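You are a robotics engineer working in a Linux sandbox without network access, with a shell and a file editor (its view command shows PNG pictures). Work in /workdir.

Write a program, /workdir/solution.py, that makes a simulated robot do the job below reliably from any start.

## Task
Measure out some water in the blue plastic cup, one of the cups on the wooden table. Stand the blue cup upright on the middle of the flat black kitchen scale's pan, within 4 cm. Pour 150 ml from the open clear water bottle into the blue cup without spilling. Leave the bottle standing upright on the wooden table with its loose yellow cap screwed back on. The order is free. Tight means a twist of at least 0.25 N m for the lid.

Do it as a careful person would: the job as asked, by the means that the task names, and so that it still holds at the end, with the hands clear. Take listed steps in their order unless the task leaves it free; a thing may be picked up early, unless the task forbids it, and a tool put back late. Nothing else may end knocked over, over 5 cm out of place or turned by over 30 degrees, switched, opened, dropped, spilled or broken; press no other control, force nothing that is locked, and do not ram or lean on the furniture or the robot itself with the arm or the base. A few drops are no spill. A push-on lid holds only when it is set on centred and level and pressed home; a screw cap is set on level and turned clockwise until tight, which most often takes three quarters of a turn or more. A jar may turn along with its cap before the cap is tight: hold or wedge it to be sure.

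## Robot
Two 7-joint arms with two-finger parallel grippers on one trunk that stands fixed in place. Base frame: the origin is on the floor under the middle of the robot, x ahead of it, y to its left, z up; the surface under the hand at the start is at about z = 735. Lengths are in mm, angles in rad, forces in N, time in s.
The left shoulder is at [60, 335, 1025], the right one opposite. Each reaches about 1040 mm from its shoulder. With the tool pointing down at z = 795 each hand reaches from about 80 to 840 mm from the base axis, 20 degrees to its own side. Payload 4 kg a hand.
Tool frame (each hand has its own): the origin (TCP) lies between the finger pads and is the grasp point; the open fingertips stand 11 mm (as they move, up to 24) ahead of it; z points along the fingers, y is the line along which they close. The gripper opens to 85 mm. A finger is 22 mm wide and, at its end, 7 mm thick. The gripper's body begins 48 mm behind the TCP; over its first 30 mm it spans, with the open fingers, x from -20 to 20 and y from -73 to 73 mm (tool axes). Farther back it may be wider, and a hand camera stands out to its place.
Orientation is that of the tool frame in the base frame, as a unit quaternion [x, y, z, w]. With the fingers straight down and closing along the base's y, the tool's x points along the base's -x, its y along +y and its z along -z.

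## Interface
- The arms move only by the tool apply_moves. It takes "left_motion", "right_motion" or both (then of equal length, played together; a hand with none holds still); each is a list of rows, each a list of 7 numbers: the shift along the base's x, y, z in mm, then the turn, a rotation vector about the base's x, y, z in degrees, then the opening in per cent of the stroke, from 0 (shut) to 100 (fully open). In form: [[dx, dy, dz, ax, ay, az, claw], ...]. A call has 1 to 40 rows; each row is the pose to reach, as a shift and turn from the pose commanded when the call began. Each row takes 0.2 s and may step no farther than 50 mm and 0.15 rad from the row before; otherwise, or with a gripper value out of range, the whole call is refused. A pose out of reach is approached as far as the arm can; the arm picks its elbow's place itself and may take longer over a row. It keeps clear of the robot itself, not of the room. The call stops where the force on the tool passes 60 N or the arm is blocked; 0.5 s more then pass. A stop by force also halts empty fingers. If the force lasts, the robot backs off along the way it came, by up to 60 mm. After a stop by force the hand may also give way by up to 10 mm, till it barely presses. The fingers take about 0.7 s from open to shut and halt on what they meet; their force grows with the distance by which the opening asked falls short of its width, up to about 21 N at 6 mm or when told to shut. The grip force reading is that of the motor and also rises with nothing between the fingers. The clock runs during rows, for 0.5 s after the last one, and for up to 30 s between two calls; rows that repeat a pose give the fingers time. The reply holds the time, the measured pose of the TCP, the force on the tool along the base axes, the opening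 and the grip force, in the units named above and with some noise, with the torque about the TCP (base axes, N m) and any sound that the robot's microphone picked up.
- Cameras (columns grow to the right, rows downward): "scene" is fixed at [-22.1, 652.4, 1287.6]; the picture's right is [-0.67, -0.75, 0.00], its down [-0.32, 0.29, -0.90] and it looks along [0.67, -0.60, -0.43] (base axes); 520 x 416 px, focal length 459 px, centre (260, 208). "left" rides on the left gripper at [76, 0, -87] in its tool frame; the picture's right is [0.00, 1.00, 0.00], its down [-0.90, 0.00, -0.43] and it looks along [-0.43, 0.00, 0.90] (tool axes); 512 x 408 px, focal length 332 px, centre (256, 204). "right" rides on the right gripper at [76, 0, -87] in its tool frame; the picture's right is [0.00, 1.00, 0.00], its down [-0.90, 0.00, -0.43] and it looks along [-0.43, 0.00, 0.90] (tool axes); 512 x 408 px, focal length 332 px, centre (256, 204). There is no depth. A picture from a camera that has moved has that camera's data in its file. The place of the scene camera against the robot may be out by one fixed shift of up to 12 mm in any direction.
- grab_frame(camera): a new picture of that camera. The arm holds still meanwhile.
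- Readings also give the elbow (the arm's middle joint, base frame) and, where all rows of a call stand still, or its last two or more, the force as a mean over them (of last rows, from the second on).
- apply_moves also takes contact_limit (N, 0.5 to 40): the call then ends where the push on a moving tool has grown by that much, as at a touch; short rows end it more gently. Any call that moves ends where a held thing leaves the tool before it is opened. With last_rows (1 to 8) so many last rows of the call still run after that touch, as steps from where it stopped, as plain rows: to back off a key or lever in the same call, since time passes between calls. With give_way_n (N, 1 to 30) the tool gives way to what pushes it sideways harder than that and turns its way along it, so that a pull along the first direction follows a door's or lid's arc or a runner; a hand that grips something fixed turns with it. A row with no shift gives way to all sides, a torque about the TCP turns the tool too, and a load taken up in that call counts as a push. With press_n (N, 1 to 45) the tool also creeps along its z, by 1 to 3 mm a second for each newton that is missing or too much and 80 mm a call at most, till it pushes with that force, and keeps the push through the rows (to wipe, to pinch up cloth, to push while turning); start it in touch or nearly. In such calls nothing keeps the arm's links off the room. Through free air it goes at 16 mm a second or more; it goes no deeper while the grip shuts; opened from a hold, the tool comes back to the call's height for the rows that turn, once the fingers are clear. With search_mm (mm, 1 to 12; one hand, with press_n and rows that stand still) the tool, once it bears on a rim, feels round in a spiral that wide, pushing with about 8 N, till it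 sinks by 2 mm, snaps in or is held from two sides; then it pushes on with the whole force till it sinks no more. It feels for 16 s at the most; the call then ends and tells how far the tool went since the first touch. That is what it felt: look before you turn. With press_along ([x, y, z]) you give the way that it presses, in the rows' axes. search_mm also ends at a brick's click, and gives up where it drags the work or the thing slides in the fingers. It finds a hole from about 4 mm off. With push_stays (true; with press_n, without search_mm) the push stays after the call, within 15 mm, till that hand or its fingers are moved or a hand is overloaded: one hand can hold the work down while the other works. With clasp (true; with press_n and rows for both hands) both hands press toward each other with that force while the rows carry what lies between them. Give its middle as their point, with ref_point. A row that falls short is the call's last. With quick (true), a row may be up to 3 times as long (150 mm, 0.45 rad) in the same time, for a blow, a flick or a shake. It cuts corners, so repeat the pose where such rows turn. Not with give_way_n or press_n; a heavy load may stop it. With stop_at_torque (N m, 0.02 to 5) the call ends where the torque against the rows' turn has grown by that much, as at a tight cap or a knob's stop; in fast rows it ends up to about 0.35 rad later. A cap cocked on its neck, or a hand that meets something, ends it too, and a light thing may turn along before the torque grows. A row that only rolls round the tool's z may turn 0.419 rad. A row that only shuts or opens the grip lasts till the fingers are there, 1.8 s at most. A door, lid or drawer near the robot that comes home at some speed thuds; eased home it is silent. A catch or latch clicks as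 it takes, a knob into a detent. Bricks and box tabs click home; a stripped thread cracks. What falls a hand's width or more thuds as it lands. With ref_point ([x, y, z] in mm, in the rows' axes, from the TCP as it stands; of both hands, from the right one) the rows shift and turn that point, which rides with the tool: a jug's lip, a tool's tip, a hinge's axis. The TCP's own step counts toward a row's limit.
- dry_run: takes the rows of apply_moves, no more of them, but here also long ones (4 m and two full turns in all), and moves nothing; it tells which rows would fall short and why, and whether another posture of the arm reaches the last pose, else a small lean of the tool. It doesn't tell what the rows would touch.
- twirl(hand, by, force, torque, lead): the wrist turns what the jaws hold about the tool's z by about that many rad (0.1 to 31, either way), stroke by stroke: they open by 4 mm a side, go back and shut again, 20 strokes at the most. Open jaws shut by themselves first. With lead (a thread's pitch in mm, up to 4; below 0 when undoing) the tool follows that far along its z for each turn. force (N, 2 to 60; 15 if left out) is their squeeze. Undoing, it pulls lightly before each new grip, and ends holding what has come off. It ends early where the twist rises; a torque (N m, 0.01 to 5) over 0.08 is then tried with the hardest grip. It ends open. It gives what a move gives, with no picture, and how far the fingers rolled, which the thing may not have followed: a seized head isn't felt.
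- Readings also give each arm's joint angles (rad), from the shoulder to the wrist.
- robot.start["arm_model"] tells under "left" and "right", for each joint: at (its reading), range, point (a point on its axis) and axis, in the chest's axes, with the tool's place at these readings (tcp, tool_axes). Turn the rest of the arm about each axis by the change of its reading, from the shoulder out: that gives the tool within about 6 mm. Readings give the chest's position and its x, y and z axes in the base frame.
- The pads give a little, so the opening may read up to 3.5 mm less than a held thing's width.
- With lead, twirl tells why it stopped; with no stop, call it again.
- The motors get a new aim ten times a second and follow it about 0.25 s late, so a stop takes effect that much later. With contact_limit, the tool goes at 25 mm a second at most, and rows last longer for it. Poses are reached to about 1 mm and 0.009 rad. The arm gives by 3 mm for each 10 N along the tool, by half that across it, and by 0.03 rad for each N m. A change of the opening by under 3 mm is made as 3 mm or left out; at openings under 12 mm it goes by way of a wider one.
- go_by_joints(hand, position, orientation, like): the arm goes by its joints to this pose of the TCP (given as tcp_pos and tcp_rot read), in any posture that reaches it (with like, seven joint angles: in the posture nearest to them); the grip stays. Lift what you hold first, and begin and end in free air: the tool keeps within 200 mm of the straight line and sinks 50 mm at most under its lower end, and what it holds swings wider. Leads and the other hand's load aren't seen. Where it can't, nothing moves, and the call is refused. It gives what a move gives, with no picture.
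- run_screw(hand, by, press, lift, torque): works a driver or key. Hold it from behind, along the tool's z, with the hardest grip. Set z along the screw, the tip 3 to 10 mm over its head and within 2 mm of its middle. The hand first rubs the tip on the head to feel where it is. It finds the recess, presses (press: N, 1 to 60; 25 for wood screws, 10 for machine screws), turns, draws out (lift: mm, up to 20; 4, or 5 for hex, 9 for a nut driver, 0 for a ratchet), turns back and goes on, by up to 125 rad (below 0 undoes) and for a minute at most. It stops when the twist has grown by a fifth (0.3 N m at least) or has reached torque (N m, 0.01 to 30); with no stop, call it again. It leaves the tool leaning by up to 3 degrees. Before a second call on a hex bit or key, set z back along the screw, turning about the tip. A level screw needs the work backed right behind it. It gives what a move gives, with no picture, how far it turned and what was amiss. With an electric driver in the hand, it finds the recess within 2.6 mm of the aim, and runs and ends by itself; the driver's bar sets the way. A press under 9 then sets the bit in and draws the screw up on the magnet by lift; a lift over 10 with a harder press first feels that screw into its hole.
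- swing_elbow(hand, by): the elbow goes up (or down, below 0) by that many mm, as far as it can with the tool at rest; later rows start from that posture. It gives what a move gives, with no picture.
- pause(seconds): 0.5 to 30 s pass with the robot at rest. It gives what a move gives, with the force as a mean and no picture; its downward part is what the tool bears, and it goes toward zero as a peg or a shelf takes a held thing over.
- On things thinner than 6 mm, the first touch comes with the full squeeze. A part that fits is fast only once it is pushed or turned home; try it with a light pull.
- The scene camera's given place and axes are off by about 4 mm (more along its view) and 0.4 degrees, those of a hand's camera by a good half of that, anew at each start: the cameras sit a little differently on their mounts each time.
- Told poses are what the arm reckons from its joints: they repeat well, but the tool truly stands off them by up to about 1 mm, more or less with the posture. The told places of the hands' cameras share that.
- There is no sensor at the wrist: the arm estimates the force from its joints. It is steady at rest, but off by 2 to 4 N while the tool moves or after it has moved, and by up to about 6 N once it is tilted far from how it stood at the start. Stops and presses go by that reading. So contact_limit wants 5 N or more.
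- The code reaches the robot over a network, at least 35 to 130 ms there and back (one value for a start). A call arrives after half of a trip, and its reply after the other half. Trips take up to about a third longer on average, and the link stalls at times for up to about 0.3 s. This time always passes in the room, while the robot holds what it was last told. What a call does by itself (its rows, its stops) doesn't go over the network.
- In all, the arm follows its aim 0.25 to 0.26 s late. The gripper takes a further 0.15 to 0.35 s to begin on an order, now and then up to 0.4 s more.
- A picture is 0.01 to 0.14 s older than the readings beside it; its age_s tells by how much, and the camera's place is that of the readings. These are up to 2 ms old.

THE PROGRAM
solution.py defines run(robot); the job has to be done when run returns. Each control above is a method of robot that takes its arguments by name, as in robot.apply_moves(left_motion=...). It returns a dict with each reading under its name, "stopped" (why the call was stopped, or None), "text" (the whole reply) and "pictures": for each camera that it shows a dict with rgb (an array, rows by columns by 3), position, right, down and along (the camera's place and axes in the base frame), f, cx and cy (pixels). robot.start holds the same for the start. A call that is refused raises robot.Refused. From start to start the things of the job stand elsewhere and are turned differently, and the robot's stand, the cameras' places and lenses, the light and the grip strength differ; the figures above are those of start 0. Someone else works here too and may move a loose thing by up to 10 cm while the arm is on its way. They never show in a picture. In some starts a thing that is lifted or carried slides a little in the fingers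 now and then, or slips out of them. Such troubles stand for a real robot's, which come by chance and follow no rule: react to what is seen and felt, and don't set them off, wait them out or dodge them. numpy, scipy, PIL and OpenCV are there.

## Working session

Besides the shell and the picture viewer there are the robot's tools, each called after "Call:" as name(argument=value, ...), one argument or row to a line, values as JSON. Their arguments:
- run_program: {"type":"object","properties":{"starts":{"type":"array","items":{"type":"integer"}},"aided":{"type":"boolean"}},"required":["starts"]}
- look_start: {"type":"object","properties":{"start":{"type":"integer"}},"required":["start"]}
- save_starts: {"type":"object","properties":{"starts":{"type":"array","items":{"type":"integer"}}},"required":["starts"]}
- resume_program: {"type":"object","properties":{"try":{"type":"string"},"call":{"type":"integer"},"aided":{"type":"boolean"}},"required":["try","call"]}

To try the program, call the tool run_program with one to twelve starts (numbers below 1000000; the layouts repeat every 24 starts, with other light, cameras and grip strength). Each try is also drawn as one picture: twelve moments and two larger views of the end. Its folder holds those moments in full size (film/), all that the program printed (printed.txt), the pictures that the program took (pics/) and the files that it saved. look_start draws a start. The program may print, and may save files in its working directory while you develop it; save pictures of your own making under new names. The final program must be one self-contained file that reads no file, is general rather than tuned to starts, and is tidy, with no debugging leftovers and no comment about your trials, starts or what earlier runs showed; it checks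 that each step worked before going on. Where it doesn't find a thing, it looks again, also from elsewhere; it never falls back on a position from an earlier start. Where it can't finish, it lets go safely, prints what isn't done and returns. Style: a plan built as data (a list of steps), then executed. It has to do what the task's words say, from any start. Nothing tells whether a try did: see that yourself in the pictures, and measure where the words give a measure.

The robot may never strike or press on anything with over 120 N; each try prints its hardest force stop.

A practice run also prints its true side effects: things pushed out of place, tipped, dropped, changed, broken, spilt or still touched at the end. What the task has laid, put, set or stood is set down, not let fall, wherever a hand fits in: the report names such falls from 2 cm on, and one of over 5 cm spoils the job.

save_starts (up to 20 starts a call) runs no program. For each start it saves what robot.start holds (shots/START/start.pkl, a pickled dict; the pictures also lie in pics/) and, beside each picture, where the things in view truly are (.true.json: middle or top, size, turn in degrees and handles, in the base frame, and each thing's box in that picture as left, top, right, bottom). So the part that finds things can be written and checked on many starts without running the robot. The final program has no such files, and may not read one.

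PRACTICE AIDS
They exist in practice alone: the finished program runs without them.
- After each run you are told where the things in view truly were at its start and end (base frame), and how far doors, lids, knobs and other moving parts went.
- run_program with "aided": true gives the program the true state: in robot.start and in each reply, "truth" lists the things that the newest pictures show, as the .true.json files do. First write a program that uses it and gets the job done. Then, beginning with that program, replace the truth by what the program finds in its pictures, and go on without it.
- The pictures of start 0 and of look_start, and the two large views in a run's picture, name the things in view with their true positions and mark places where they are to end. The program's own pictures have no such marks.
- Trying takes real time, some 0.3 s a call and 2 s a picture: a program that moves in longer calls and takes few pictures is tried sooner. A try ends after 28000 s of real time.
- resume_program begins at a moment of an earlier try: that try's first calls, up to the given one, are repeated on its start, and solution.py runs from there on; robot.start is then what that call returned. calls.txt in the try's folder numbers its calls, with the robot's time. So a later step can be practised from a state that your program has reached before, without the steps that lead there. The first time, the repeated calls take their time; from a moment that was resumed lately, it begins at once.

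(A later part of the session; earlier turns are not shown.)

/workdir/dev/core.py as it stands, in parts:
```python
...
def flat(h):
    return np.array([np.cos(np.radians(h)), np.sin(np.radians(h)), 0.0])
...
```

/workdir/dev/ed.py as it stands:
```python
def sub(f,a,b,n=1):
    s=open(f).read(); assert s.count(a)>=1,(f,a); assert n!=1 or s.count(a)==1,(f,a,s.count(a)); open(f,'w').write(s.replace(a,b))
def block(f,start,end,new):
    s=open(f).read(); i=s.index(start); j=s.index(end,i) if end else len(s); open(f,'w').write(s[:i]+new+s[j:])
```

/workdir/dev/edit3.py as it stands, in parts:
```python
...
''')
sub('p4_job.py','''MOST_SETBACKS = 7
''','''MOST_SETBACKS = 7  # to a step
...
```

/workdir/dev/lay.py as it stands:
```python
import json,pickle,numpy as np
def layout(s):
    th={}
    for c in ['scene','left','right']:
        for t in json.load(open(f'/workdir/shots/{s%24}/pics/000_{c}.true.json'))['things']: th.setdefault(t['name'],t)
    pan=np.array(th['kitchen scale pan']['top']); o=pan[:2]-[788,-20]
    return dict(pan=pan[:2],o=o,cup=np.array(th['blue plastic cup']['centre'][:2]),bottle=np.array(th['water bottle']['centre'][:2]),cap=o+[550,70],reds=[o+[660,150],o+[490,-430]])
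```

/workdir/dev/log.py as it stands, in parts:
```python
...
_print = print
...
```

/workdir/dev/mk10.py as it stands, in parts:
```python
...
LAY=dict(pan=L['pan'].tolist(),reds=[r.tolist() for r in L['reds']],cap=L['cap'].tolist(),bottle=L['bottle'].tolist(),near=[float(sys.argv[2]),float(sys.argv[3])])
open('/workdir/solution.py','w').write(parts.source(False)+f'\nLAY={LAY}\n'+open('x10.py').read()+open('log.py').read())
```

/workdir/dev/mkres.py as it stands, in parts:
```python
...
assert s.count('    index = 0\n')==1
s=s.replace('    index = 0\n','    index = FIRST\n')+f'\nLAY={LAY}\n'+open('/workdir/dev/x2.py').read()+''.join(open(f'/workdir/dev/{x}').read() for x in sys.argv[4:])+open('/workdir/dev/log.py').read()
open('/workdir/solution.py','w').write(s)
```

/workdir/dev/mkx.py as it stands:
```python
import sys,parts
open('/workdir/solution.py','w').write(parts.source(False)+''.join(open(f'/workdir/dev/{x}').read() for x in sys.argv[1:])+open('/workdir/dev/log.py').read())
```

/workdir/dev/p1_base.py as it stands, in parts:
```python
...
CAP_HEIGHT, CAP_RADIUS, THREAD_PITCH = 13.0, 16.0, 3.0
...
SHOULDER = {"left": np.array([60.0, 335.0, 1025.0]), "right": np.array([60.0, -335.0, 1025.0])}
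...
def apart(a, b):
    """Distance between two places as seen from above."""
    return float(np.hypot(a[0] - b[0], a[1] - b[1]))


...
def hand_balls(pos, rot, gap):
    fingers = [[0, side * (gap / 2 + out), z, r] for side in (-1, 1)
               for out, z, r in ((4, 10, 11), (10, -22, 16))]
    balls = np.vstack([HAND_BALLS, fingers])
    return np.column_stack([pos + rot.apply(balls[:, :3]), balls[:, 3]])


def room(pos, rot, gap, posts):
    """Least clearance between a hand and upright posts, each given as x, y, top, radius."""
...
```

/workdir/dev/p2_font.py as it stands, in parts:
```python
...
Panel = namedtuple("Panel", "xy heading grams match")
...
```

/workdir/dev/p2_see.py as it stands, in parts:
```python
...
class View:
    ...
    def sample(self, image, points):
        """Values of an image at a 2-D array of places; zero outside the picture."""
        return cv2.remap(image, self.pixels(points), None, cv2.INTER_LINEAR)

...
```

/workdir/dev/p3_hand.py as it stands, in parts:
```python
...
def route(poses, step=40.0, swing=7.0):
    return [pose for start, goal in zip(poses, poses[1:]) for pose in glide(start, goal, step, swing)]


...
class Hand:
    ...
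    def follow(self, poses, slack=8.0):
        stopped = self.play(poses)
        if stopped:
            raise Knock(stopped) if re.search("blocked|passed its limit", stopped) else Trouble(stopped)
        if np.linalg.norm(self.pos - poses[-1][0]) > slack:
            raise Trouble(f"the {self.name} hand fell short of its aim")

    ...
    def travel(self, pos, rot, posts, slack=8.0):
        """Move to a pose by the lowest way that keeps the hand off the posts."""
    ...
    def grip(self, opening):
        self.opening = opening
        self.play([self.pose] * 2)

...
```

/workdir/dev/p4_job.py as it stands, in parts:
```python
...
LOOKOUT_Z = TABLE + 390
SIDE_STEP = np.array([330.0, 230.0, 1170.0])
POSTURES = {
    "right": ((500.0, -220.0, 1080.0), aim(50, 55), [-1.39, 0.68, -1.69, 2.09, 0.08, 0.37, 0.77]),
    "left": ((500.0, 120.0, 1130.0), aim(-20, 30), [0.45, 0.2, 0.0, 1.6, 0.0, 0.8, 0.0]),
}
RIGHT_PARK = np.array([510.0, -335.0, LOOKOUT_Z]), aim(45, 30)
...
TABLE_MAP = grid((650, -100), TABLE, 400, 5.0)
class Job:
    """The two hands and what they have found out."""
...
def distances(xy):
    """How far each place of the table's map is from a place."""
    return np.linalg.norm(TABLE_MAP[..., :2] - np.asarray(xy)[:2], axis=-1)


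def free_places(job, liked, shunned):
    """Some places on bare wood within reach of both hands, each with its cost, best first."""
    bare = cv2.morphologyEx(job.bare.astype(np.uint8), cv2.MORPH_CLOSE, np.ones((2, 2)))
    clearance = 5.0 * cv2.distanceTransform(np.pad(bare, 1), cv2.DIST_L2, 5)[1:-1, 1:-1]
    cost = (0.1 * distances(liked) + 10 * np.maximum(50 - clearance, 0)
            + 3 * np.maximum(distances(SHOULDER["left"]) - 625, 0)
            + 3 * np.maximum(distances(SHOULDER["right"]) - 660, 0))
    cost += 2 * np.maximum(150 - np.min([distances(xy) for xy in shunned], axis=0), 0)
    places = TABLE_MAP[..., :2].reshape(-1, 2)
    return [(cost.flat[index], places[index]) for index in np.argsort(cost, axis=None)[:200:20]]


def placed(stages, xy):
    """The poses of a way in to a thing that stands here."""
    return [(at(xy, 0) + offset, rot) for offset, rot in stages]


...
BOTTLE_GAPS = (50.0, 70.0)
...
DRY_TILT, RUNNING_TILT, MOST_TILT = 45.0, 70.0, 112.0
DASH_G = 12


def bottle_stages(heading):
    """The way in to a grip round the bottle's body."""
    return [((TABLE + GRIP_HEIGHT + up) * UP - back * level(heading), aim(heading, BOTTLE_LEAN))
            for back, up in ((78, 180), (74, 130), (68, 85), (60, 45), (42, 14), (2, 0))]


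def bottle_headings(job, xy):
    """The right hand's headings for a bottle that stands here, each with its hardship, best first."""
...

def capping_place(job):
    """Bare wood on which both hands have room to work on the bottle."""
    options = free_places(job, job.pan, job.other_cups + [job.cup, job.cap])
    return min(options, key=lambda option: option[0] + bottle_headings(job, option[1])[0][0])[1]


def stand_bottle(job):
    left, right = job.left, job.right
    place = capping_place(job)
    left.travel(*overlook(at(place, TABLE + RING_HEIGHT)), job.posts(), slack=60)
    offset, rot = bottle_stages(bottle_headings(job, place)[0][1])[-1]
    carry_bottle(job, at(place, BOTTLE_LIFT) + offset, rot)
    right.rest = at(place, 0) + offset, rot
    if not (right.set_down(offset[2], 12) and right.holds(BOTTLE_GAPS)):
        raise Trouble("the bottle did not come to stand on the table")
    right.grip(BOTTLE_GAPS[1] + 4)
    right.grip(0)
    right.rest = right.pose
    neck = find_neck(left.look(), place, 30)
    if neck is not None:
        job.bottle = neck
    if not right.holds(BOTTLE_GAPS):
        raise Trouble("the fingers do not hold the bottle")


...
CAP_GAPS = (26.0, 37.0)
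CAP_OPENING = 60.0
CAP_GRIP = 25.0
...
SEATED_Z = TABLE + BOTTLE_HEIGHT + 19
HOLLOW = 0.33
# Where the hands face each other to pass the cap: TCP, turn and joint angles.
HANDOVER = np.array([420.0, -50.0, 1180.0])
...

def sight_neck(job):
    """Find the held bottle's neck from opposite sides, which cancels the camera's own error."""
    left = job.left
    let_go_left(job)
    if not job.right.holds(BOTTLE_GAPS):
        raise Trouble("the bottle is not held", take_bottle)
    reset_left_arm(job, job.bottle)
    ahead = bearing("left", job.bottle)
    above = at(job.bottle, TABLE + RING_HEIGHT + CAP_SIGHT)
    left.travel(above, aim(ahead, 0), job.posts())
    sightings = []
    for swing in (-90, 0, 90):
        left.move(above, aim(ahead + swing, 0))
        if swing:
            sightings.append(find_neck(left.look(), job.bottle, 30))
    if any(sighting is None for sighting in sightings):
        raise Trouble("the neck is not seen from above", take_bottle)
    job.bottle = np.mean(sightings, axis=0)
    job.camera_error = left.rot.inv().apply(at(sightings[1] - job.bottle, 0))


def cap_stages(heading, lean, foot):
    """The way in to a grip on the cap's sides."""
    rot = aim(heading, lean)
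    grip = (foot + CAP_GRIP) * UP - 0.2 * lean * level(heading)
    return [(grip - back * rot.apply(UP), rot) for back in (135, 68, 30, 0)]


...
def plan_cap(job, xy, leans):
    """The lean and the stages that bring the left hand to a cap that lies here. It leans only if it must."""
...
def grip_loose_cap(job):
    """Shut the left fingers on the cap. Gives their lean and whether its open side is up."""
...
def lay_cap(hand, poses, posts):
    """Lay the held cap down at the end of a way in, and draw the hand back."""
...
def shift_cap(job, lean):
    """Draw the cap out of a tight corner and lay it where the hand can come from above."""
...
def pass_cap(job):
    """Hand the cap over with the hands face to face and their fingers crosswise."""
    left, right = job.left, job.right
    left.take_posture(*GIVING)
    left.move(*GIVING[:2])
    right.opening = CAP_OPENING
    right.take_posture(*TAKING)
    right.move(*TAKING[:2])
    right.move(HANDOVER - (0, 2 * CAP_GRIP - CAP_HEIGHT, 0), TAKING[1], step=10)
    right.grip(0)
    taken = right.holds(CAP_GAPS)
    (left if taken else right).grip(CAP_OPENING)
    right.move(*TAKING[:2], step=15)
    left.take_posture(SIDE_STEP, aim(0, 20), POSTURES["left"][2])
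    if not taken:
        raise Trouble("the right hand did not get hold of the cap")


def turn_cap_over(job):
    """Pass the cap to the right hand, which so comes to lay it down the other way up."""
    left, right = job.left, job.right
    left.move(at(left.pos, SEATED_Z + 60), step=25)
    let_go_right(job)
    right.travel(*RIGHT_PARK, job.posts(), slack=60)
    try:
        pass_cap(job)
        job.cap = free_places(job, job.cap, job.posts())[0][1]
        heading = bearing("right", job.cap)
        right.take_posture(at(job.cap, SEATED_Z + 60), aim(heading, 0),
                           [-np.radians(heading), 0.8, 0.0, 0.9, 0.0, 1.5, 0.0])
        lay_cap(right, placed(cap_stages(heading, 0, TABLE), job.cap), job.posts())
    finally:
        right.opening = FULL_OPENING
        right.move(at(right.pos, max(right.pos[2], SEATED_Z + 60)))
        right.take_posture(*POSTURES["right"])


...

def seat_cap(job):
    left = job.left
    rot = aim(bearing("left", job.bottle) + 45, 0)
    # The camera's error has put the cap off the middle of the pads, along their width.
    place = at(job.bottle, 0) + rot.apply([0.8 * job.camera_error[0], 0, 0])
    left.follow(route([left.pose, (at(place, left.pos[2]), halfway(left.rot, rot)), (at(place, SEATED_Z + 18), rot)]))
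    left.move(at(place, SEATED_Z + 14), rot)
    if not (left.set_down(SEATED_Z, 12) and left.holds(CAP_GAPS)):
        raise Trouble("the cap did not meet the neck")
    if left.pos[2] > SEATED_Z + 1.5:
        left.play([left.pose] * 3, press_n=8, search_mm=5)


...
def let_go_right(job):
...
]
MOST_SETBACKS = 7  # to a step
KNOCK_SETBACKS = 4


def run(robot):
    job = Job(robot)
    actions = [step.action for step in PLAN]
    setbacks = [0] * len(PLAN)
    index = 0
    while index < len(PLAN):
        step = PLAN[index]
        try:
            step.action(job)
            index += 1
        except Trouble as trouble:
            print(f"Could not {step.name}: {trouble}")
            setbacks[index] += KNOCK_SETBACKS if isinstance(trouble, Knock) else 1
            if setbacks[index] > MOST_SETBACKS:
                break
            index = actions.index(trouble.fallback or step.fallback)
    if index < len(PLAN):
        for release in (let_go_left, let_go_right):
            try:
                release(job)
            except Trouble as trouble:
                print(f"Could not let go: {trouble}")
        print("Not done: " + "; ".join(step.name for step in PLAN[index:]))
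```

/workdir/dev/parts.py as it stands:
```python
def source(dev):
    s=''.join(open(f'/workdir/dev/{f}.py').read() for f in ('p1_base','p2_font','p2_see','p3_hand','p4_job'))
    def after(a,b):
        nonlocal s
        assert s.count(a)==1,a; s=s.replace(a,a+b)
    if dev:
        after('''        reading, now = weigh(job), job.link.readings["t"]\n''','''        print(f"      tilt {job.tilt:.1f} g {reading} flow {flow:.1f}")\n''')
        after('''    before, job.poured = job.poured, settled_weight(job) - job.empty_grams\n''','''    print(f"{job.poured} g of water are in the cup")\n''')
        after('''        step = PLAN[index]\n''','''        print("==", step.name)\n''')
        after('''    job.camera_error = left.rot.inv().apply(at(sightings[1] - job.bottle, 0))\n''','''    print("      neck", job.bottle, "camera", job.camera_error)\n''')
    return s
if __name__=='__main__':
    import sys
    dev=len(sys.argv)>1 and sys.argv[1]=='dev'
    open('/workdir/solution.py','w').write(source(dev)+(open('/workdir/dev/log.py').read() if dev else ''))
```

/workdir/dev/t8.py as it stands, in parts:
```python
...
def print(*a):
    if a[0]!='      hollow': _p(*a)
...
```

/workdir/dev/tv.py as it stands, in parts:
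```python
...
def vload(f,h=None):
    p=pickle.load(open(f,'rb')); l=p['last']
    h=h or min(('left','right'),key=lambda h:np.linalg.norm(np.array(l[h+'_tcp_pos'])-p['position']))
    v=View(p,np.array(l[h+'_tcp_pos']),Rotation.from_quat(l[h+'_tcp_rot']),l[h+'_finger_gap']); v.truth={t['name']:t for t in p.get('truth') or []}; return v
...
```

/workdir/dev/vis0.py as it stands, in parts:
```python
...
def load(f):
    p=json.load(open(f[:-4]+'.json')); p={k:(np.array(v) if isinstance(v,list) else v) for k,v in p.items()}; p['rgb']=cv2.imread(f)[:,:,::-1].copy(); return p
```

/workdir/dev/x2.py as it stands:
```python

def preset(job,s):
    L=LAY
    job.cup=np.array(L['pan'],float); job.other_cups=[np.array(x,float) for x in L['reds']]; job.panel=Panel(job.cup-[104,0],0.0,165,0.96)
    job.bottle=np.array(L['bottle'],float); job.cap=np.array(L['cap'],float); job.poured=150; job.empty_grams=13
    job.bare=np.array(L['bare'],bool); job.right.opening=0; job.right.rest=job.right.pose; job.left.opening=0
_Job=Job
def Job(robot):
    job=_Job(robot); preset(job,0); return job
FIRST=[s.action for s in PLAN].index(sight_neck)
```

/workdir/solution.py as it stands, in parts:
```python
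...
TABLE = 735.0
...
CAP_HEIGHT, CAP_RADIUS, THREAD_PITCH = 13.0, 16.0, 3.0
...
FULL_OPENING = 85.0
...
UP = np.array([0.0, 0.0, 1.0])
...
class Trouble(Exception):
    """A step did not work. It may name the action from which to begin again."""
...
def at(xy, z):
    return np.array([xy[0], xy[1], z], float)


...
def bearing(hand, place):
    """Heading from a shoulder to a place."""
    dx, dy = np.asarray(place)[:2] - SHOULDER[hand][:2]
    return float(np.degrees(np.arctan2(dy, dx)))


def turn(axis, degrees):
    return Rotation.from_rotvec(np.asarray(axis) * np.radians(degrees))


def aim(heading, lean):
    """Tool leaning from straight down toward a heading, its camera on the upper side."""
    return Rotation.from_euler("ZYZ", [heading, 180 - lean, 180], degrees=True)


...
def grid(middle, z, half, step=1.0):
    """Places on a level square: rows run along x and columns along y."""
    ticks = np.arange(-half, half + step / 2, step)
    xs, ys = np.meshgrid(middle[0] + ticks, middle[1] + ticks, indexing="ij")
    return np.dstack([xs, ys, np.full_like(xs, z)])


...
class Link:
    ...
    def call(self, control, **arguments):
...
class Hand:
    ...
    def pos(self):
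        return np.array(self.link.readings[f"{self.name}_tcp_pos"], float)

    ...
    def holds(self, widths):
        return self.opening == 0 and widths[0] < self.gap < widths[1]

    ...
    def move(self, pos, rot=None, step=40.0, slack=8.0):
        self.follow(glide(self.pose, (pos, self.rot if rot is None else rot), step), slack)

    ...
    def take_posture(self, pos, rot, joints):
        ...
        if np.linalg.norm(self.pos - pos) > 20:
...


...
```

```bash
cd /workdir/dev; cp p4_job.py p4_v5.txt; cat > edit4.py <<'EOF'
from ed import *
block('p4_job.py','def free_places','def placed','''def free_places(job, liked, shunned):
    """Some places on bare wood within reach of both hands, each after its cost, best first."""
    bare = cv2.morphologyEx(job.bare.astype(np.uint8), cv2.MORPH_CLOSE, np.ones((2, 2)))
    clearance = 5.0 * cv2.distanceTransform(np.pad(bare, 1), cv2.DIST_L2, 5)[1:-1, 1:-1]
    cost = (0.1 * distances(liked) + 10 * np.maximum(50 - clearance, 0) + 30 * np.maximum(38 - clearance, 0)
            + 3 * np.maximum(distances(SHOULDER["left"]) - 625, 0)
            + 3 * np.maximum(distances(SHOULDER["right"]) - 660, 0))
    cost += 2 * np.maximum(150 - np.min([distances(xy) for xy in shunned], axis=0), 0)
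    options = []
    for _ in range(30):
        options.append((cost.min(), TABLE_MAP[..., :2].reshape(-1, 2)[cost.argmin()]))
        cost[distances(options[-1][1]) < 20] = np.inf
    return options


''')
block('p4_job.py','def capping_place','def stand_bottle','''def capping_place(job):
    """Bare wood for the bottle and the right hand's heading there, such that the left hand can get at the cap."""
    options = []
    for cost, xy in free_places(job, job.pan, job.other_cups + [job.cup, job.cap]):
        for effort, heading in bottle_headings(job, xy)[:8]:
            balls = hand_balls(*placed(bottle_stages(heading), xy)[-1], BOTTLE_GAPS[1])
            cap_room = min(apart(ball, job.cap) - ball[3] for ball in balls)
            options.append((cost + effort + 12 * max(CAP_ROOM - cap_room, 0), xy, heading))
    return min(options, key=lambda option: option[0])[1:]


''')
sub('p4_job.py','''    place = capping_place(job)
''','''    place, heading = capping_place(job)
''')
sub('p4_job.py','''bottle_stages(bottle_headings(job, place)[0][1])[-1]''','''bottle_stages(heading)[-1]''')
sub('p4_job.py','''DASH_G = 12
''','''DASH_G = 12
CAP_ROOM = 70.0
''')
EOF
python3 edit4.py; cat > t20.py <<'EOF'
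from tv import *
import os,re
src=sys.argv[1]
exec(open('p3_hand.py').read()+open(src).read())
def bare_of(lay):
    f=f'bare{lay}.npy'
    if os.path.exists(f): return np.load(f)
    for d in sorted(glob.glob('/workdir/runs/0[123]*_start*'),reverse=True):
        fs=sorted(glob.glob(d+'/v*.pkl'))
        if int(d.split('start')[1])%24==lay and len(fs)>30 and fs[0].endswith('v005.pkl')|fs[0].endswith('v004.pkl') and 'find the things' in open(d+'/log.txt').read():
            b=np.zeros(TABLE_MAP.shape[:2],bool)
            for x in fs[:4]: v=vload(x); b|=v.sample(v.wood,TABLE_MAP)>0.5
            np.save(f,b); return b
class H:
    def reaches(s,p): return True
    def posts(s): return [(x,y,z+r,r) for x,y,z,r in hand_balls(*s.pose,62)]
class J(Job):
    def __init__(s,lay):
        L=layout(lay); s.other_cups=L['reds']; s.panel=Panel(L['pan']-[104,0],0.0,0,1); s.bottle=L['bottle']; s.cup=L['pan']; s.cap=L['cap']
        s.left=H(); s.right=H(); s.bare=bare_of(lay)
        if s.bare is not None: s.bare=s.bare|(distances(s.bottle)<40)
def trial(job):
    r=capping_place(job)
    xy,h=r if isinstance(r,tuple) else (r,bottle_headings(job,r)[0][1])
    job.bottle=xy; job.right.pose=placed(bottle_stages(h),xy)[-1]
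    lean,st=plan_cap(job,job.cap,(0,35,55))
    P=placed(st,job.cap)
    bare = cv2.morphologyEx(job.bare.astype(np.uint8), cv2.MORPH_CLOSE, np.ones((2, 2)))
    cl = 5.0 * cv2.distanceTransform(np.pad(bare, 1), cv2.DIST_L2, 5)[1:-1, 1:-1]
    return xy,h,lean,min(room(*p,60,job.right.posts()) for p in P),min(room(*p,60,job.posts()[-2:]) for p in P),cl.flat[distances(xy).argmin()],dict((b,a) for a,b in bottle_headings(job,xy))[h]
if __name__=='__main__':
  if len(sys.argv)==2:
    for lay in range(24):
        job=J(lay)
        if job.bare is None: print(lay,'none'); continue
        t=time.time(); r=trial(job); print(lay,r[0],r[1],r[2],np.round(r[3:]),round(time.time()-t,1))
  else:
    lay=int(sys.argv[2]); home=layout(lay)['cap']
    for dx in range(90,-121,-30):
        row=''
        for dy in range(120,-241,-40):
            job=J(lay); job.cap=home+[dx,dy]
            if min(apart(job.cap,p) for p in job.other_cups)<48: row+=' '*20; continue
            xy,h,lean,a,b,cl,e=trial(job)
            row+=f"{xy[0]:3.0f},{xy[1]:4.0f} {lean//10} {min(a,b,99):3.0f}{'!' if min(a,b)<0 else ' '}c{cl:2.0f}{'E' if e>30 else ' '} "
        print(row)
EOF
python3 t20.py p4_v5.txt > o1.txt & python3 t20.py p4_job.py > o2.txt; wait; paste o1.txt o2.txt | column -t -s$'\t'; nproc
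```

```text
2bash: column: command not found
```

```bash
cd /workdir/dev; paste o1.txt o2.txt; (python3 t20.py p4_v5.txt 22 > o1.txt & python3 t20.py p4_job.py 22 > o2.txt; wait); cat o1.txt; echo; cat o2.txt
```

```text
0 [535. -70.] 65 0 [44. 31. 64.  4.] 0.3	0 [535. -70.] 65 0 [44. 31. 64.  4.] 0.6
1 [ 485. -120.] 75 0 [57. 46. 54.  5.] 0.3	1 [ 485. -120.] 75 0 [57. 46. 54.  5.] 0.6
2 [525. -80.] 70 0 [39. 31. 59.  4.] 0.3	2 [525. -80.] 70 0 [39. 31. 59.  4.] 0.6
3 [525. -80.] 70 0 [39. 31. 56.  4.] 0.3	3 [525. -80.] 70 0 [39. 31. 56.  4.] 0.6
4 [525. -80.] 90 0 [57. 51. 79.  6.] 0.3	4 [525. -80.] 90 0 [57. 51. 79.  6.] 0.5
5 [ 475. -130.] 70 0 [54. 45. 98.  7.] 0.3	5 [ 455. -125.] 75 0 [63. 43. 83.  5.] 0.6
6 [525. -80.] 70 0 [39. 31. 50.  4.] 0.3	6 [525. -80.] 70 0 [39. 31. 50.  4.] 0.5
7 [ 480. -120.] 75 0 [58. 49. 51.  5.] 0.3	7 [ 480. -120.] 75 0 [58. 49. 51.  5.] 0.6
8 [ 485. -120.] 75 0 [57. 46. 58.  5.] 0.3	8 [ 485. -120.] 75 0 [57. 46. 58.  5.] 0.5
9 [ 475. -130.] 70 0 [54. 45. 57.  7.] 0.3	9 [ 455. -125.] 75 0 [63. 43. 50.  5.] 0.6
10 [ 480. -120.] 75 0 [58. 49. 51.  5.] 0.3	10 [ 480. -120.] 75 0 [58. 49. 51.  5.] 0.5
11 [ 475. -130.] 70 0 [54. 45. 57.  7.] 0.3	11 [ 455. -125.] 75 0 [63. 43. 50.  5.] 0.5
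12 [565. -30.] 65 0 [44. 35. 55.  3.] 0.3	12 [565. -30.] 65 0 [44. 35. 55.  3.] 0.5
13 [525. -80.] 70 0 [39. 31. 60.  4.] 0.3	13 [525. -80.] 70 0 [39. 31. 60.  4.] 0.6
14 [525. -80.] 70 0 [39. 31. 60.  4.] 0.3	14 [525. -80.] 70 0 [39. 31. 60.  4.] 0.5
15 [525. -80.] 70 0 [39. 31. 61.  4.] 0.3	15 [525. -80.] 70 0 [39. 31. 61.  4.] 0.6
16 [ 475. -130.] 70 0 [54. 45. 62.  7.] 0.3	16 [ 455. -125.] 75 0 [63. 43. 55.  5.] 0.5
17 [ 475. -130.] 70 0 [54. 45. 57.  7.] 0.3	17 [ 455. -125.] 75 0 [63. 43. 51.  5.] 0.5
18 [ 485. -120.] 75 0 [57. 46. 51.  5.] 0.3	18 [ 485. -120.] 75 0 [57. 46. 51.  5.] 0.5
19 [ 475. -130.] 70 0 [54. 45. 69.  7.] 0.3	19 [ 455. -125.] 75 0 [63. 43. 60.  5.] 0.5
20 [570. -15.] 60 0 [34. 44. 50.  3.] 0.3	20 [570. -15.] 60 0 [34. 44. 50.  3.] 0.5
21 [565. -30.] 65 0 [26. 26. 76.  3.] 0.3	21 [565. -30.] 65 0 [26. 26. 76.  3.] 0.5
22 [ 485. -120.] 75 0 [57. 46. 54.  5.] 0.3	22 [ 485. -120.] 75 0 [57. 46. 54.  5.] 0.5
23 [ 475. -130.] 70 0 [54. 45. 56.  7.] 0.3	23 [ 455. -125.] 75 0 [63. 43. 50.  5.] 0.5
                                                            485,-120 3  18 c54  485,-120 0  43 c54  485,-120 0  87 c54  485,-120 3  20 c54  485,-120 3  30 c54  485,-120 3  27 c54  485,-120 3  16 c54  
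485,-120 3  99 c54  485,-120 5  95 c54  485,-120 5  23 c54  485,-120 0  68 c54  485,-120 0  60 c54  510, 120 0  53 c57  505, 115 0  72 c50  505, 115 3  42 c50  510, 120 3  29 c57  485,-120 5  15 c54  
485,-120 3  99 c54  485,-120 5  99 c54  485,-120 3  41 c54  485,-120 0  25 c54  510, 130 0  27 c63  510, 110 0  21 c51  510, 110 0  41 c51  510, 110 0  56 c51  510, 110 3  23 c51  470,-110 3   4 c51  
485,-120 0  99 c54  485,-120 0  99 c54  485,-120 0  59 c54  485,-120 0  46 c54  510, 125 0 -14!c60  510, 110 0  -7!c51  510, 110 0  14 c51  510, 110 0  26 c51  510, 110 3  22 c51  510, 110 3  23 c51  
485,-120 0  99 c54  485,-120 0  99 c54  485,-120 0  79 c54  480,-125 0  46 c60  510, 130 3 -22!c63  510, 110 3 -19!c51  510, 110 0 -15!c51  510, 110 0  -1!c51  510, 110 0   8 c51  510, 110 3  11 c51  
485,-120 0  99 c54  485,-120 0  99 c54  485,-120 0  74 c54  475,-130 0  48 c53  510, 130 3 -32!c63  510, 110 3 -32!c51  510, 110 5 -22!c51  510, 110 3 -22!c51  510, 110 3 -13!c51  510, 110 0  -6!c51  
485,-120 0  99 c54  485,-120 0  87 c54  485,-120 0  66 c54  475,-130 0  37 c53  510, 125 3 -32!c60  510, 110 3 -32!c51  510, 110 5 -31!c51  510, 110 5 -22!c51  510, 110 5 -22!c51  510, 110 3 -22!c51  
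485,-120 0  99 c54  485,-120 0  99 c54  485,-120 0  75 c54  485,-120 0  38 c54  510, 110 5 -11!c51  510, 110 5 -18!c51  510, 110 5 -29!c51  510, 110 3 -32!c51  510, 110 3 -32!c51  510, 110 5 -22!c51  

                                                            485,-120 3  18 c54  485,-120 0  43 c54  485,-120 0  87 c54  485,-120 3  20 c54  485,-120 3  30 c54  485,-120 3  27 c54  485,-120 3  16 c54  
485,-120 3  99 c54  485,-120 5  95 c54  485,-120 5  23 c54  485,-120 0  68 c54  485,-120 0  60 c54  510, 110 0  50 c51  510, 110 0  65 c51  510, 110 3  36 c51  510, 110 3  48 c51  485,-120 5  15 c54  
485,-120 3  99 c54  485,-120 5  99 c54  485,-120 3  41 c54  485,-120 0  25 c54  515, 140 0  25 c74  510, 130 0  41 c63  510, 110 0  41 c51  510, 110 0  56 c51  510, 110 3  23 c51  510, 110 3  48 c51  
485,-120 0  99 c54  485,-120 0  99 c54  485,-120 0  59 c54  485,-120 0  46 c54  495, 160 0  23 c77  505, 150 0  32 c75  510, 130 0  37 c63  510, 110 0  26 c51  510, 110 3  22 c51  510, 110 3  23 c51  
485,-120 0  99 c54  485,-120 0  99 c54  485,-120 0  79 c54  480,-125 0  46 c60  450, 180 0  24 c85  505, 150 0  23 c75  505, 150 0  25 c75  510, 130 0  27 c63  510, 130 0  38 c63  510, 130 3  36 c63  
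485,-120 0  99 c54  485,-120 0  99 c54  485,-120 0  74 c54  475,-130 0  48 c53  425, 195 0  22 c60  470, 180 0  24 c92  470, 180 0  28 c92  505, 150 0  33 c75  505, 150 0  23 c75  510, 130 0  31 c63  
485,-120 0  99 c54  485,-120 0  87 c54  485,-120 0  66 c54  475,-130 0  37 c53  490, 180 0  32 c96  425, 215 0  31 c60  425, 215 0  38 c60  470, 180 0  23 c92  505, 150 0  24 c75  505, 150 0  28 c75  
485,-120 0  99 c54  485,-120 0  99 c54  485,-120 0  75 c54  485,-120 0  38 c54  585, -35 0  26 c51  490, 175 0  45 c91  490, 135 0  24 c54  490, 135 0  31 c54  490, 135 0  37 c54  505, 150 0  24 c75  
```

```bash
cd /workdir/dev; cat > edit5.py <<'EOF'
from ed import *
block('p4_job.py','# Where the hands face each other','def sight_neck','''# Where the hands face each other to pass the cap, and where it then points down: TCP, turn and joint angles.
HANDOVER = np.array([540.0, -50.0, 1130.0])
GIVING = HANDOVER, aim(-90, 90), [0.33, 0.7, 0.29, 1.7, -1.78, 1.64, 2.41]
TAKING = HANDOVER - (0, 120, 0), aim(90, 90) * turn(UP, 90), [-0.92, 1.15, -1.28, 1.6, -0.55, 1.0, 0.33]
LAYING = (540.0, -80.0, 1080.0), aim(28, 0), [-0.49, 0.7, 0.0, 0.8, 0.0, 1.6, 0.0]


''')
sub('p4_job.py','''    left.take_posture(*GIVING)
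''','''    left.move(*POSTURES["left"][:2])
    left.take_posture(*POSTURES["left"])
    left.take_posture(*GIVING)
''')
block('p4_job.py','''        job.cap = free_places(job, job.cap, job.posts())[0][1]
''','def seat_cap','''        right.take_posture(*LAYING)
        job.cap = free_places(job, job.cap, job.posts())[0][1]
        lay_cap(right, placed(cap_stages(bearing("right", job.cap), 0, TABLE), job.cap), job.posts())
    finally:
        right.opening = FULL_OPENING
        right.move(at(right.pos, max(right.pos[2], SEATED_Z + 60)))
        right.take_posture(*POSTURES["right"])
        right.move(*RIGHT_PARK)


def take_cap(job):
    """Lift the cap from the table, or from the neck if it has not gone on properly."""
    left = job.left
    if not job.cap_on_neck:
        lean, upturned = grip_loose_cap(job)
        if lean:
            shift_cap(job, lean)
            raise Trouble("it lay in a tight corner and had to be shifted first")
        if upturned:
            turn_cap_over(job)
            raise Trouble("it lay upside down and had to be turned over first")
    if not job.right.holds(BOTTLE_GAPS):
        raise Trouble("the bottle has to be held first", take_bottle)
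    if job.cap_on_neck:
        job.link.call("twirl", hand="left", by=-12, force=15, lead=-THREAD_PITCH)
        job.cap_on_neck, left.opening = False, 0
    if left.holds(CAP_GAPS):
        left.move(at(left.pos, SEATED_Z + 25), step=25)
    if not left.holds(CAP_GAPS):
        raise Trouble("the fingers do not hold the cap")


''')
sub('p4_job.py','''MOST_SETBACKS = 7  # to a step
KNOCK_SETBACKS = 4
''','''MOST_SETBACKS = 15  # to a step
KNOCK_SETBACKS = 8
''')
EOF
python3 edit5.py; cat > mkres2.py <<'EOF'
# mkres2.py start bottle_x bottle_y cap_x cap_y first [xN.py] : resume build with the bottle held
from tv import *
lay=int(sys.argv[1])%24; L=layout(lay); TM=grid((650,-100),TABLE,400,5.0); bare=np.load(f'bare{lay}.npy')
bare|=np.linalg.norm(TM[...,:2]-L['bottle'],axis=-1)<40
LAY=dict(pan=L['pan'].tolist(),reds=[r.tolist() for r in L['reds']],cap=[float(sys.argv[4]),float(sys.argv[5])],bottle=[float(sys.argv[2]),float(sys.argv[3])],bare=bare.astype(int).tolist())
import parts; s=parts.source(True)
assert s.count('    index = 0\n')==1
s=s.replace('    index = 0\n','    index = FIRST\n')+f'\nLAY={LAY}\n'+open('/workdir/dev/x2.py').read().replace('index(sight_neck)',f'index({sys.argv[6]})').replace('job.left.opening=0','job.left.opening=0; job.camera_error=np.zeros(3)')+''.join(open(f'/workdir/dev/{x}').read() for x in sys.argv[7:])+open('/workdir/dev/log.py').read()
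open('/workdir/solution.py','w').write(s)
EOF
python3 mkres2.py 118 485 -119 530 20 take_cap
```

```text
(no output)
```

Call:
resume_program(
  try="035_start118",
  call=270,
  aided=true,
)

```text
start 118: the program ran to its end; ended at 776 s after 256 calls; force stops 0; side effects: none; picture: runs/037_start118/film.png
truly, at the start (base frame, mm): blue plastic cup middle [710.0, 254.0, 795.0], turned 95.0 degrees; kitchen scale pan top [788.0, -70.0, 753.0], turned -90.0 degrees; water bottle middle [545.0, -182.0, 841.0], turned 122.0 degrees; wooden table extension top [714.0, -210.0, 735.0], turned -90.0 degrees; emergency stop button middle [575.0, 538.0, 1090.0], slid to 0.0 (shut 0.0, open 8.0); enable button middle [505.0, 524.0, 853.0], slid to -0.0 (shut 0.0, open 4.0); round file middle [434.0, -264.0, 747.0], turned -78.0 degrees; solder spool middle [398.0, 613.0, 750.0], turned -90.0 degrees; cup marked SCREWS middle [490.0, -480.0, 795.0], turned -90.0 degrees; cabinet mains switch middle [510.0, 523.0, 762.0], turned to 10.0 degrees (shut -10.0, open 10.0); sponge middle [670.0, -230.0, 751.0]
truly, at the end (base frame, mm): blue plastic cup middle [792.0, -72.0, 813.0], turned 31.0 degrees; water bottle middle [485.0, -121.0, 841.0], turned 136.0 degrees; wooden table extension top [714.0, -210.0, 735.0], turned -90.0 degrees; lid middle [485.0, -121.0, 945.0], turned 151.0 degrees; cup marked SPARE middle [660.0, 100.0, 795.0], turned -90.0 degrees; cup marked SCREWS middle [490.0, -480.0, 795.0], turned -90.0 degrees; kitchen scale tare button middle [684.0, -125.0, 754.0], slid to -0.0 (shut 0.0, open 2.0); kitchen scale middle [770.0, -70.0, 744.0], turned -90.0 degrees; round file middle [434.0, -264.0, 747.0], turned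 -78.0 degrees; circuit board middle [660.0, -400.0, 741.0], turned -90.0 degrees; sponge middle [670.0, -230.0, 751.0]; angle bracket middle [449.0, 61.0, 750.0], turned -65.0 degrees
truly, parts that move: emergency stop button slides from 0 (shut) to 8 (open) mm: 0 at the start, 0 to 0 on the way, 0 at the end; enable button slides from 0 (shut) to 4 (open) mm: -0 at the start, -0 to -0 on the way, -0 at the end; cabinet mains switch turns from -10 (shut) to 10 (open) degrees: 10 at the start, 10 to 10 on the way, 10 at the end; kitchen scale tare button slides from 0 (shut) to 2 (open) mm: -0 at the start, -0 to -0 on the way, -0 at the end
Could not pick up the cap: go_by_joints was refused: it found no way there; nothing moved
Could not pick up the cap: go_by_joints was refused: it found no way there; nothing moved
Could not pick up the cap: go_by_joints was refused: it found no way there; nothing moved
Could not pick up the cap: go_by_joints was refused: it found no way there; nothing moved
Could not pick up the cap: it lay upside down and had to be turned over first
Could not pick up the cap: the bottle has to be held first
The cap is on the bottle and the cup holds 147 g of water.
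```

```bash
cd /workdir/runs/037_start118; grep -v " look \| dry " log.txt | sed 's/F \[[^]]*\]//' | cut -c1-170 | sed -n '10,34p'; echo ...; grep -n "REFUSED" log.txt | cut -c1-60;  grep -B14 "upside down" log.txt | grep -v " look \| dry " | sed 's/F \[[^]]*\]//' | cut -c1-170
```

```text
16 apply L 2  t 290.8 [519.6, 5.6, 760.3] gap 31.2  q [ 0.8  0.9  0.3  1.4 -0.3  0.8 -1.6] e [ 304  100 1279]  
17 apply L 17  t 294.9 [519.0, 5.6, 1027.4] gap 31.2  q [ 0.8  0.6  0.4  1.  -0.2  1.5 -1.7] e [ 242  156 1362]  
18 apply R 2  t 296.5 [484.4, -121.1, 815.6] gap 84.8  q [-1.   1.6 -1.2  2.1  0.6  0.1  1.3] e [ 294 -680 1012]  
19 apply R 15  t 300.1 [464.8, -194.1, 1005.5] gap 84.8  q [-1.2  1.3 -1.6  2.1  0.3  0.5  1.1] e [ 188 -714 1139]  
20 apply R 11  t 302.8 [510.0, -335.2, 1125.2] gap 84.8  q [-1.3  0.5 -1.6  1.6  0.2  1.1  0.6] e [  96 -525 1396]  
21 apply L 21  t 307.6 [500.2, 119.3, 1129.4] gap 31.2  q [ 0.7  0.1  0.2  1.7  0.1  0.9 -0.2] e [  81  321 1445]  
22 go_by L 0  t 308.6 [500.9, 120.4, 1130.6] gap 31.2  q [ 0.7  0.   0.2  1.7  0.1  0.9 -0.2] e [  81  321 1445]  
23 go_by_joints REFUSED it found no way there; nothing moved
24 apply R 1  t 309.4 [510.0, -334.8, 1125.0] gap 84.8  q [-1.3  0.5 -1.6  1.6  0.2  1.1  0.6] e [  96 -525 1396]  
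25 go_by R 0  t 312.2 [500.6, -220.2, 1079.7] gap 84.8  q [-1.4  0.7 -1.7  2.1  0.1  0.4  0.8] e [  95 -588 1355]  
26 apply R 6  t 314.0 [508.5, -335.0, 1125.5] gap 84.8  q [-1.3  0.5 -1.5  1.6  0.1  1.1  0.7] e [  91 -510 1404]  
Could not pick up the cap: go_by_joints was refused: it found no way there; nothing moved
== pick up the cap
27 apply L 2  t 314.9 [500.1, 120.3, 1155.2] gap 31.2  q [ 0.7  0.   0.2  1.6  0.1  1.  -0.2] e [  78  323 1445]  
28 apply L 21  t 319.7 [519.5, 5.6, 1154.7] gap 31.2  q [ 0.7  0.7  0.3  0.5 -0.2  2.  -1.8] e [ 274  165 1348]  
29 apply L 40 {'contact_limit': 6} t 328.2 [519.6, 5.3, 995.1] gap 31.2  q [ 0.7  0.6  0.2  1.1 -0.2  1.4 -1.7] e [ 252  163 1360]  
30 apply L 40 {'contact_limit': 6} t 336.8 [519.1, 5.6, 835.6] gap 31.2  q [ 0.7  0.8  0.2  1.4 -0.2  1.  -1.7] e [ 288  132 1318]  
31 apply L 19 {'contact_limit': 6} t 341.1 [520.6, 5.4, 760.4] gap 31.2  q [ 0.7  0.9  0.2  1.4 -0.2  0.8 -1.7] e [ 313  114 1283]  
32 apply L 2  t 342.5 [520.2, 5.7, 759.5] gap 61.2  q [ 0.7  0.9  0.2  1.4 -0.2  0.8 -1.7] e [ 313  114 1283]  
33 apply L 17  t 346.4 [520.8, 6.3, 1026.5] gap 61.2  q [ 0.7  0.6  0.3  1.  -0.2  1.5 -1.7] e [ 248  167 1364]  
34 apply L 24  t 351.8 [519.5, 5.9, 1125.5] gap 85.2  q [ 0.5  0.1 -0.1  1.7  0.   0.6 -0. ] e [ 114  304 1441]  
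35 go_by L 0  t 354.7 [534.3, -4.0, 1125.4] gap 85.2  q [ 0.6  0.5 -0.   1.   0.   1.4  0. ] e [ 216  229 1402]  
36 apply L 2  t 355.7 [524.5, 2.4, 1124.7] gap 85.2  q [ 0.6  0.4 -0.   1.2 -0.   1.2  0. ] e [ 187  251 1418]  
39 apply L 23  t 361.4 [521.9, 8.8, 894.6] gap 60.0  q [ 0.8  0.7  0.3  1.3 -0.2  1.1 -1.6] e [ 264  132 1335]  
41 apply L 1  t 362.2 [522.6, 7.7, 896.0] gap 60.0  q [ 0.8  0.7  0.3  1.3 -0.2  1.2 -1.6] e [ 264  132 1335]  
...
24:23 go_by_joints REFUSED it found no way there; nothing mo
57:54 go_by_joints REFUSED it found no way there; nothing mo
90:85 go_by_joints REFUSED it found no way there; nothing mo
123:116 go_by_joints REFUSED it found no way there; nothing 
152 apply R 2  t 592.4 [540.0, -87.1, 1130.4] gap 31.5  q [-0.8  1.1 -1.3  1.7 -0.7  0.8  0.4] e [ 319 -609 1205]  
153 apply L 2  t 593.9 [540.0, -50.4, 1129.5] gap 60.0  q [ 0.3  0.7  0.2  1.7 -1.8  1.6  2.3] e [ 317  258 1350]  
154 apply R 9  t 596.2 [540.7, -170.2, 1130.1] gap 31.5  q [-0.9  1.1 -1.3  1.6 -0.6  1.1  0.3] e [ 281 -639 1206]  
155 go_by L 0  t 604.7 [329.9, 230.3, 1170.3] gap 60.0  q [-0.  -0.3 -0.3  1.7  0.   1.4 -0.3] e [ -70  335 1425]  
156 go_by R 0  t 608.9 [539.5, -80.3, 1080.3] gap 31.5  q [ 0.2  0.6 -0.7  1.   0.4  1.6 -0.2] e [ 308 -291 1363]  
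157 apply R 11  t 611.7 [510.2, 110.5, 894.1] gap 31.5  q [ 0.5  1.  -0.6  0.9  0.5  1.4 -0.3] e [ 361 -158 1263]  
158 apply R 8  t 613.9 [510.4, 109.5, 790.4] gap 31.5  q [ 0.5  1.1 -0.6  1.1  0.6  1.1 -0.3] e [ 385 -152 1224]  
159 apply R 2  t 614.8 [509.2, 110.2, 770.0] gap 31.5  q [ 0.5  1.1 -0.6  1.1  0.6  1.1 -0.3] e [ 388 -148 1215]  
160 apply R 3 {'contact_limit': 6} t 616.0 [509.8, 111.0, 758.9] gap 31.5  q [ 0.5  1.1 -0.6  1.1  0.6  1.1 -0.3] e [ 390 -145 1209]  
161 apply R 2  t 617.3 [509.8, 111.0, 758.9] gap 60.5  q [ 0.5  1.1 -0.6  1.1  0.6  1.1 -0.3] e [ 390 -145 1209]  
162 apply R 9  t 619.6 [509.7, 109.5, 896.1] gap 60.5  q [ 0.5  1.  -0.6  1.   0.5  1.4 -0.3] e [ 361 -162 1267]  
163 apply R 5  t 621.2 [510.2, 109.4, 1026.0] gap 85.2  q [ 0.6  0.9 -0.6  0.6  0.5  1.7 -0.2] e [ 334 -147 1286]  
164 go_by R 0  t 627.0 [500.3, -219.7, 1080.2] gap 85.2  q [-1.4  0.7 -1.7  2.1  0.1  0.4  0.7] e [  95 -589 1355]  
165 apply R 6  t 628.7 [509.3, -335.3, 1125.0] gap 85.2  q [-1.3  0.5 -1.5  1.6  0.2  1.1  0.7] e [  93 -517 1401]  
Could not pick up the cap: it lay upside down and had to be turned over first
```

```bash
cd /workdir/dev; cat > edit6.py <<'EOF'
from ed import *
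block('p4_job.py','# Where the hands face each other','def sight_neck','''# Where the hands face each other to pass the cap.
HANDOVER = np.array([540.0, -50.0, 1130.0])
GIVING = HANDOVER, aim(-90, 90)
TAKING = HANDOVER - (0, 120, 0), aim(90, 90) * turn(UP, 90)


''')
block('p4_job.py','def pass_cap','def take_cap','''def pass_cap(job):
    """Hand the cap over with the hands face to face and their fingers crosswise."""
    left, right = job.left, job.right
    left.follow(route([left.pose, POSTURES["left"][:2], GIVING]))
    right.opening = CAP_OPENING
    right.move(*TAKING)
    right.move(HANDOVER - (0, 2 * CAP_GRIP - CAP_HEIGHT, 0), TAKING[1], step=10)
    right.grip(0)
    taken = right.holds(CAP_GAPS)
    (left if taken else right).grip(CAP_OPENING)
    right.move(*TAKING, step=15)
    left.move(SIDE_STEP, aim(0, 20), slack=60)
    if not taken:
        raise Trouble("the right hand did not get hold of the cap")


def turn_cap_over(job):
    """Pass the cap to the right hand, which so comes to lay it down the other way up."""
    left, right = job.left, job.right
    left.move(at(left.pos, SEATED_Z + 60), step=25)
    let_go_right(job)
    right.travel(*RIGHT_PARK, job.posts(), slack=60)
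    try:
        pass_cap(job)
        job.cap = free_places(job, job.cap, job.posts())[0][1]
        heading = bearing("right", job.cap)
        right.move(at(job.cap, SEATED_Z + 80), aim(heading, 0), slack=60)
        lay_cap(right, placed(cap_stages(heading, 0, TABLE), job.cap), job.posts())
    finally:
        right.opening = FULL_OPENING
        right.follow(route([right.pose, (at(right.pos, LOOKOUT_Z), right.rot), RIGHT_PARK]), slack=60)
        right.take_posture(*POSTURES["right"])
        right.move(*RIGHT_PARK)


''')
EOF
python3 edit6.py; cat > x12.py <<'EOF'
def run(robot):
    job=Job(robot); left=job.left; n=0
    for k in range(12):
        try:
            lean,up=grip_loose_cap(job); _print('gripped',job.cap.round(),lean,up)
            if lean: shift_cap(job,lean); continue
            left.move(left.pos+30*UP); left.move(left.pos,aim(bearing('left',left.pos)+[135,0,-135,60][n],0))
            turn_cap_over(job); n+=1; _print('turned',job.link.readings['t'])
            job.cap=job.cap+[[0,-300],[100,100],[-100,100],[0,0]][n-1]*0 if False else job.cap
            if n==4: return
        except Trouble as e:
            print('Could not',e); _print(str(e)[:90])
EOF
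python3 mkres2.py 118 485 -119 530 20 take_cap x12.py
```

```text
(no output)
```

Call:
resume_program(
  try="035_start118",
  call=270,
  aided=true,
)

```text
start 118: the program ran to its end; ended at 362 s after 60 calls; force stops 0; side effects: none; picture: runs/038_start118/film.png
truly, at the start (base frame, mm): blue plastic cup middle [710.0, 254.0, 795.0], turned 95.0 degrees; kitchen scale pan top [788.0, -70.0, 753.0], turned -90.0 degrees; water bottle middle [545.0, -182.0, 841.0], turned 122.0 degrees; wooden table extension top [714.0, -210.0, 735.0], turned -90.0 degrees; emergency stop button middle [575.0, 538.0, 1090.0], slid to 0.0 (shut 0.0, open 8.0); enable button middle [505.0, 524.0, 853.0], slid to -0.0 (shut 0.0, open 4.0); round file middle [434.0, -264.0, 747.0], turned -78.0 degrees; solder spool middle [398.0, 613.0, 750.0], turned -90.0 degrees; cup marked SCREWS middle [490.0, -480.0, 795.0], turned -90.0 degrees; cabinet mains switch middle [510.0, 523.0, 762.0], turned to 10.0 degrees (shut -10.0, open 10.0); sponge middle [670.0, -230.0, 751.0]
truly, at the end (base frame, mm): blue plastic cup middle [792.0, -72.0, 813.0], turned 31.0 degrees; water bottle middle [485.0, -119.0, 841.0], turned 137.0 degrees; wooden table extension top [714.0, -210.0, 735.0], turned -90.0 degrees; cup marked SPARE middle [660.0, 100.0, 795.0], turned -90.0 degrees; lid middle [510.0, 110.0, 741.0], turned 109.0 degrees; angle bracket middle [449.0, 61.0, 750.0], turned -65.0 degrees; emergency stop button middle [575.0, 538.0, 1090.0], slid to 0.0 (shut 0.0, open 8.0); kitchen scale tare button middle [684.0, -125.0, 754.0], slid to -0.0 (shut 0.0, open 2.0)
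truly, parts that move: emergency stop button slides from 0 (shut) to 8 (open) mm: 0 at the start, 0 to 0 on the way, 0 at the end; enable button slides from 0 (shut) to 4 (open) mm: -0 at the start, -0 to -0 on the way, -0 at the end; cabinet mains switch turns from -10 (shut) to 10 (open) degrees: 10 at the start, 10 to 10 on the way, 10 at the end; kitchen scale tare button slides from 0 (shut) to 2 (open) mm: -0 at the start, -0 to -0 on the way, -0 at the end
gripped [519.   6.] 0 True
Could not
the right hand fell short of its aim
Could not
the left hand fell short of its aim
Could not
the left hand fell short of its aim
Could not
the left hand fell short of its aim
Could not
the left hand fell short of its aim
Could not
the left hand fell short of its aim
Could not
the left hand fell short of its aim
Could not
the left hand fell short of its aim
Could not
the left hand fell short of its aim
Could not
the left hand fell short of its aim
Could not
the left hand fell short of its aim
Could not
the left hand fell short of its aim
```

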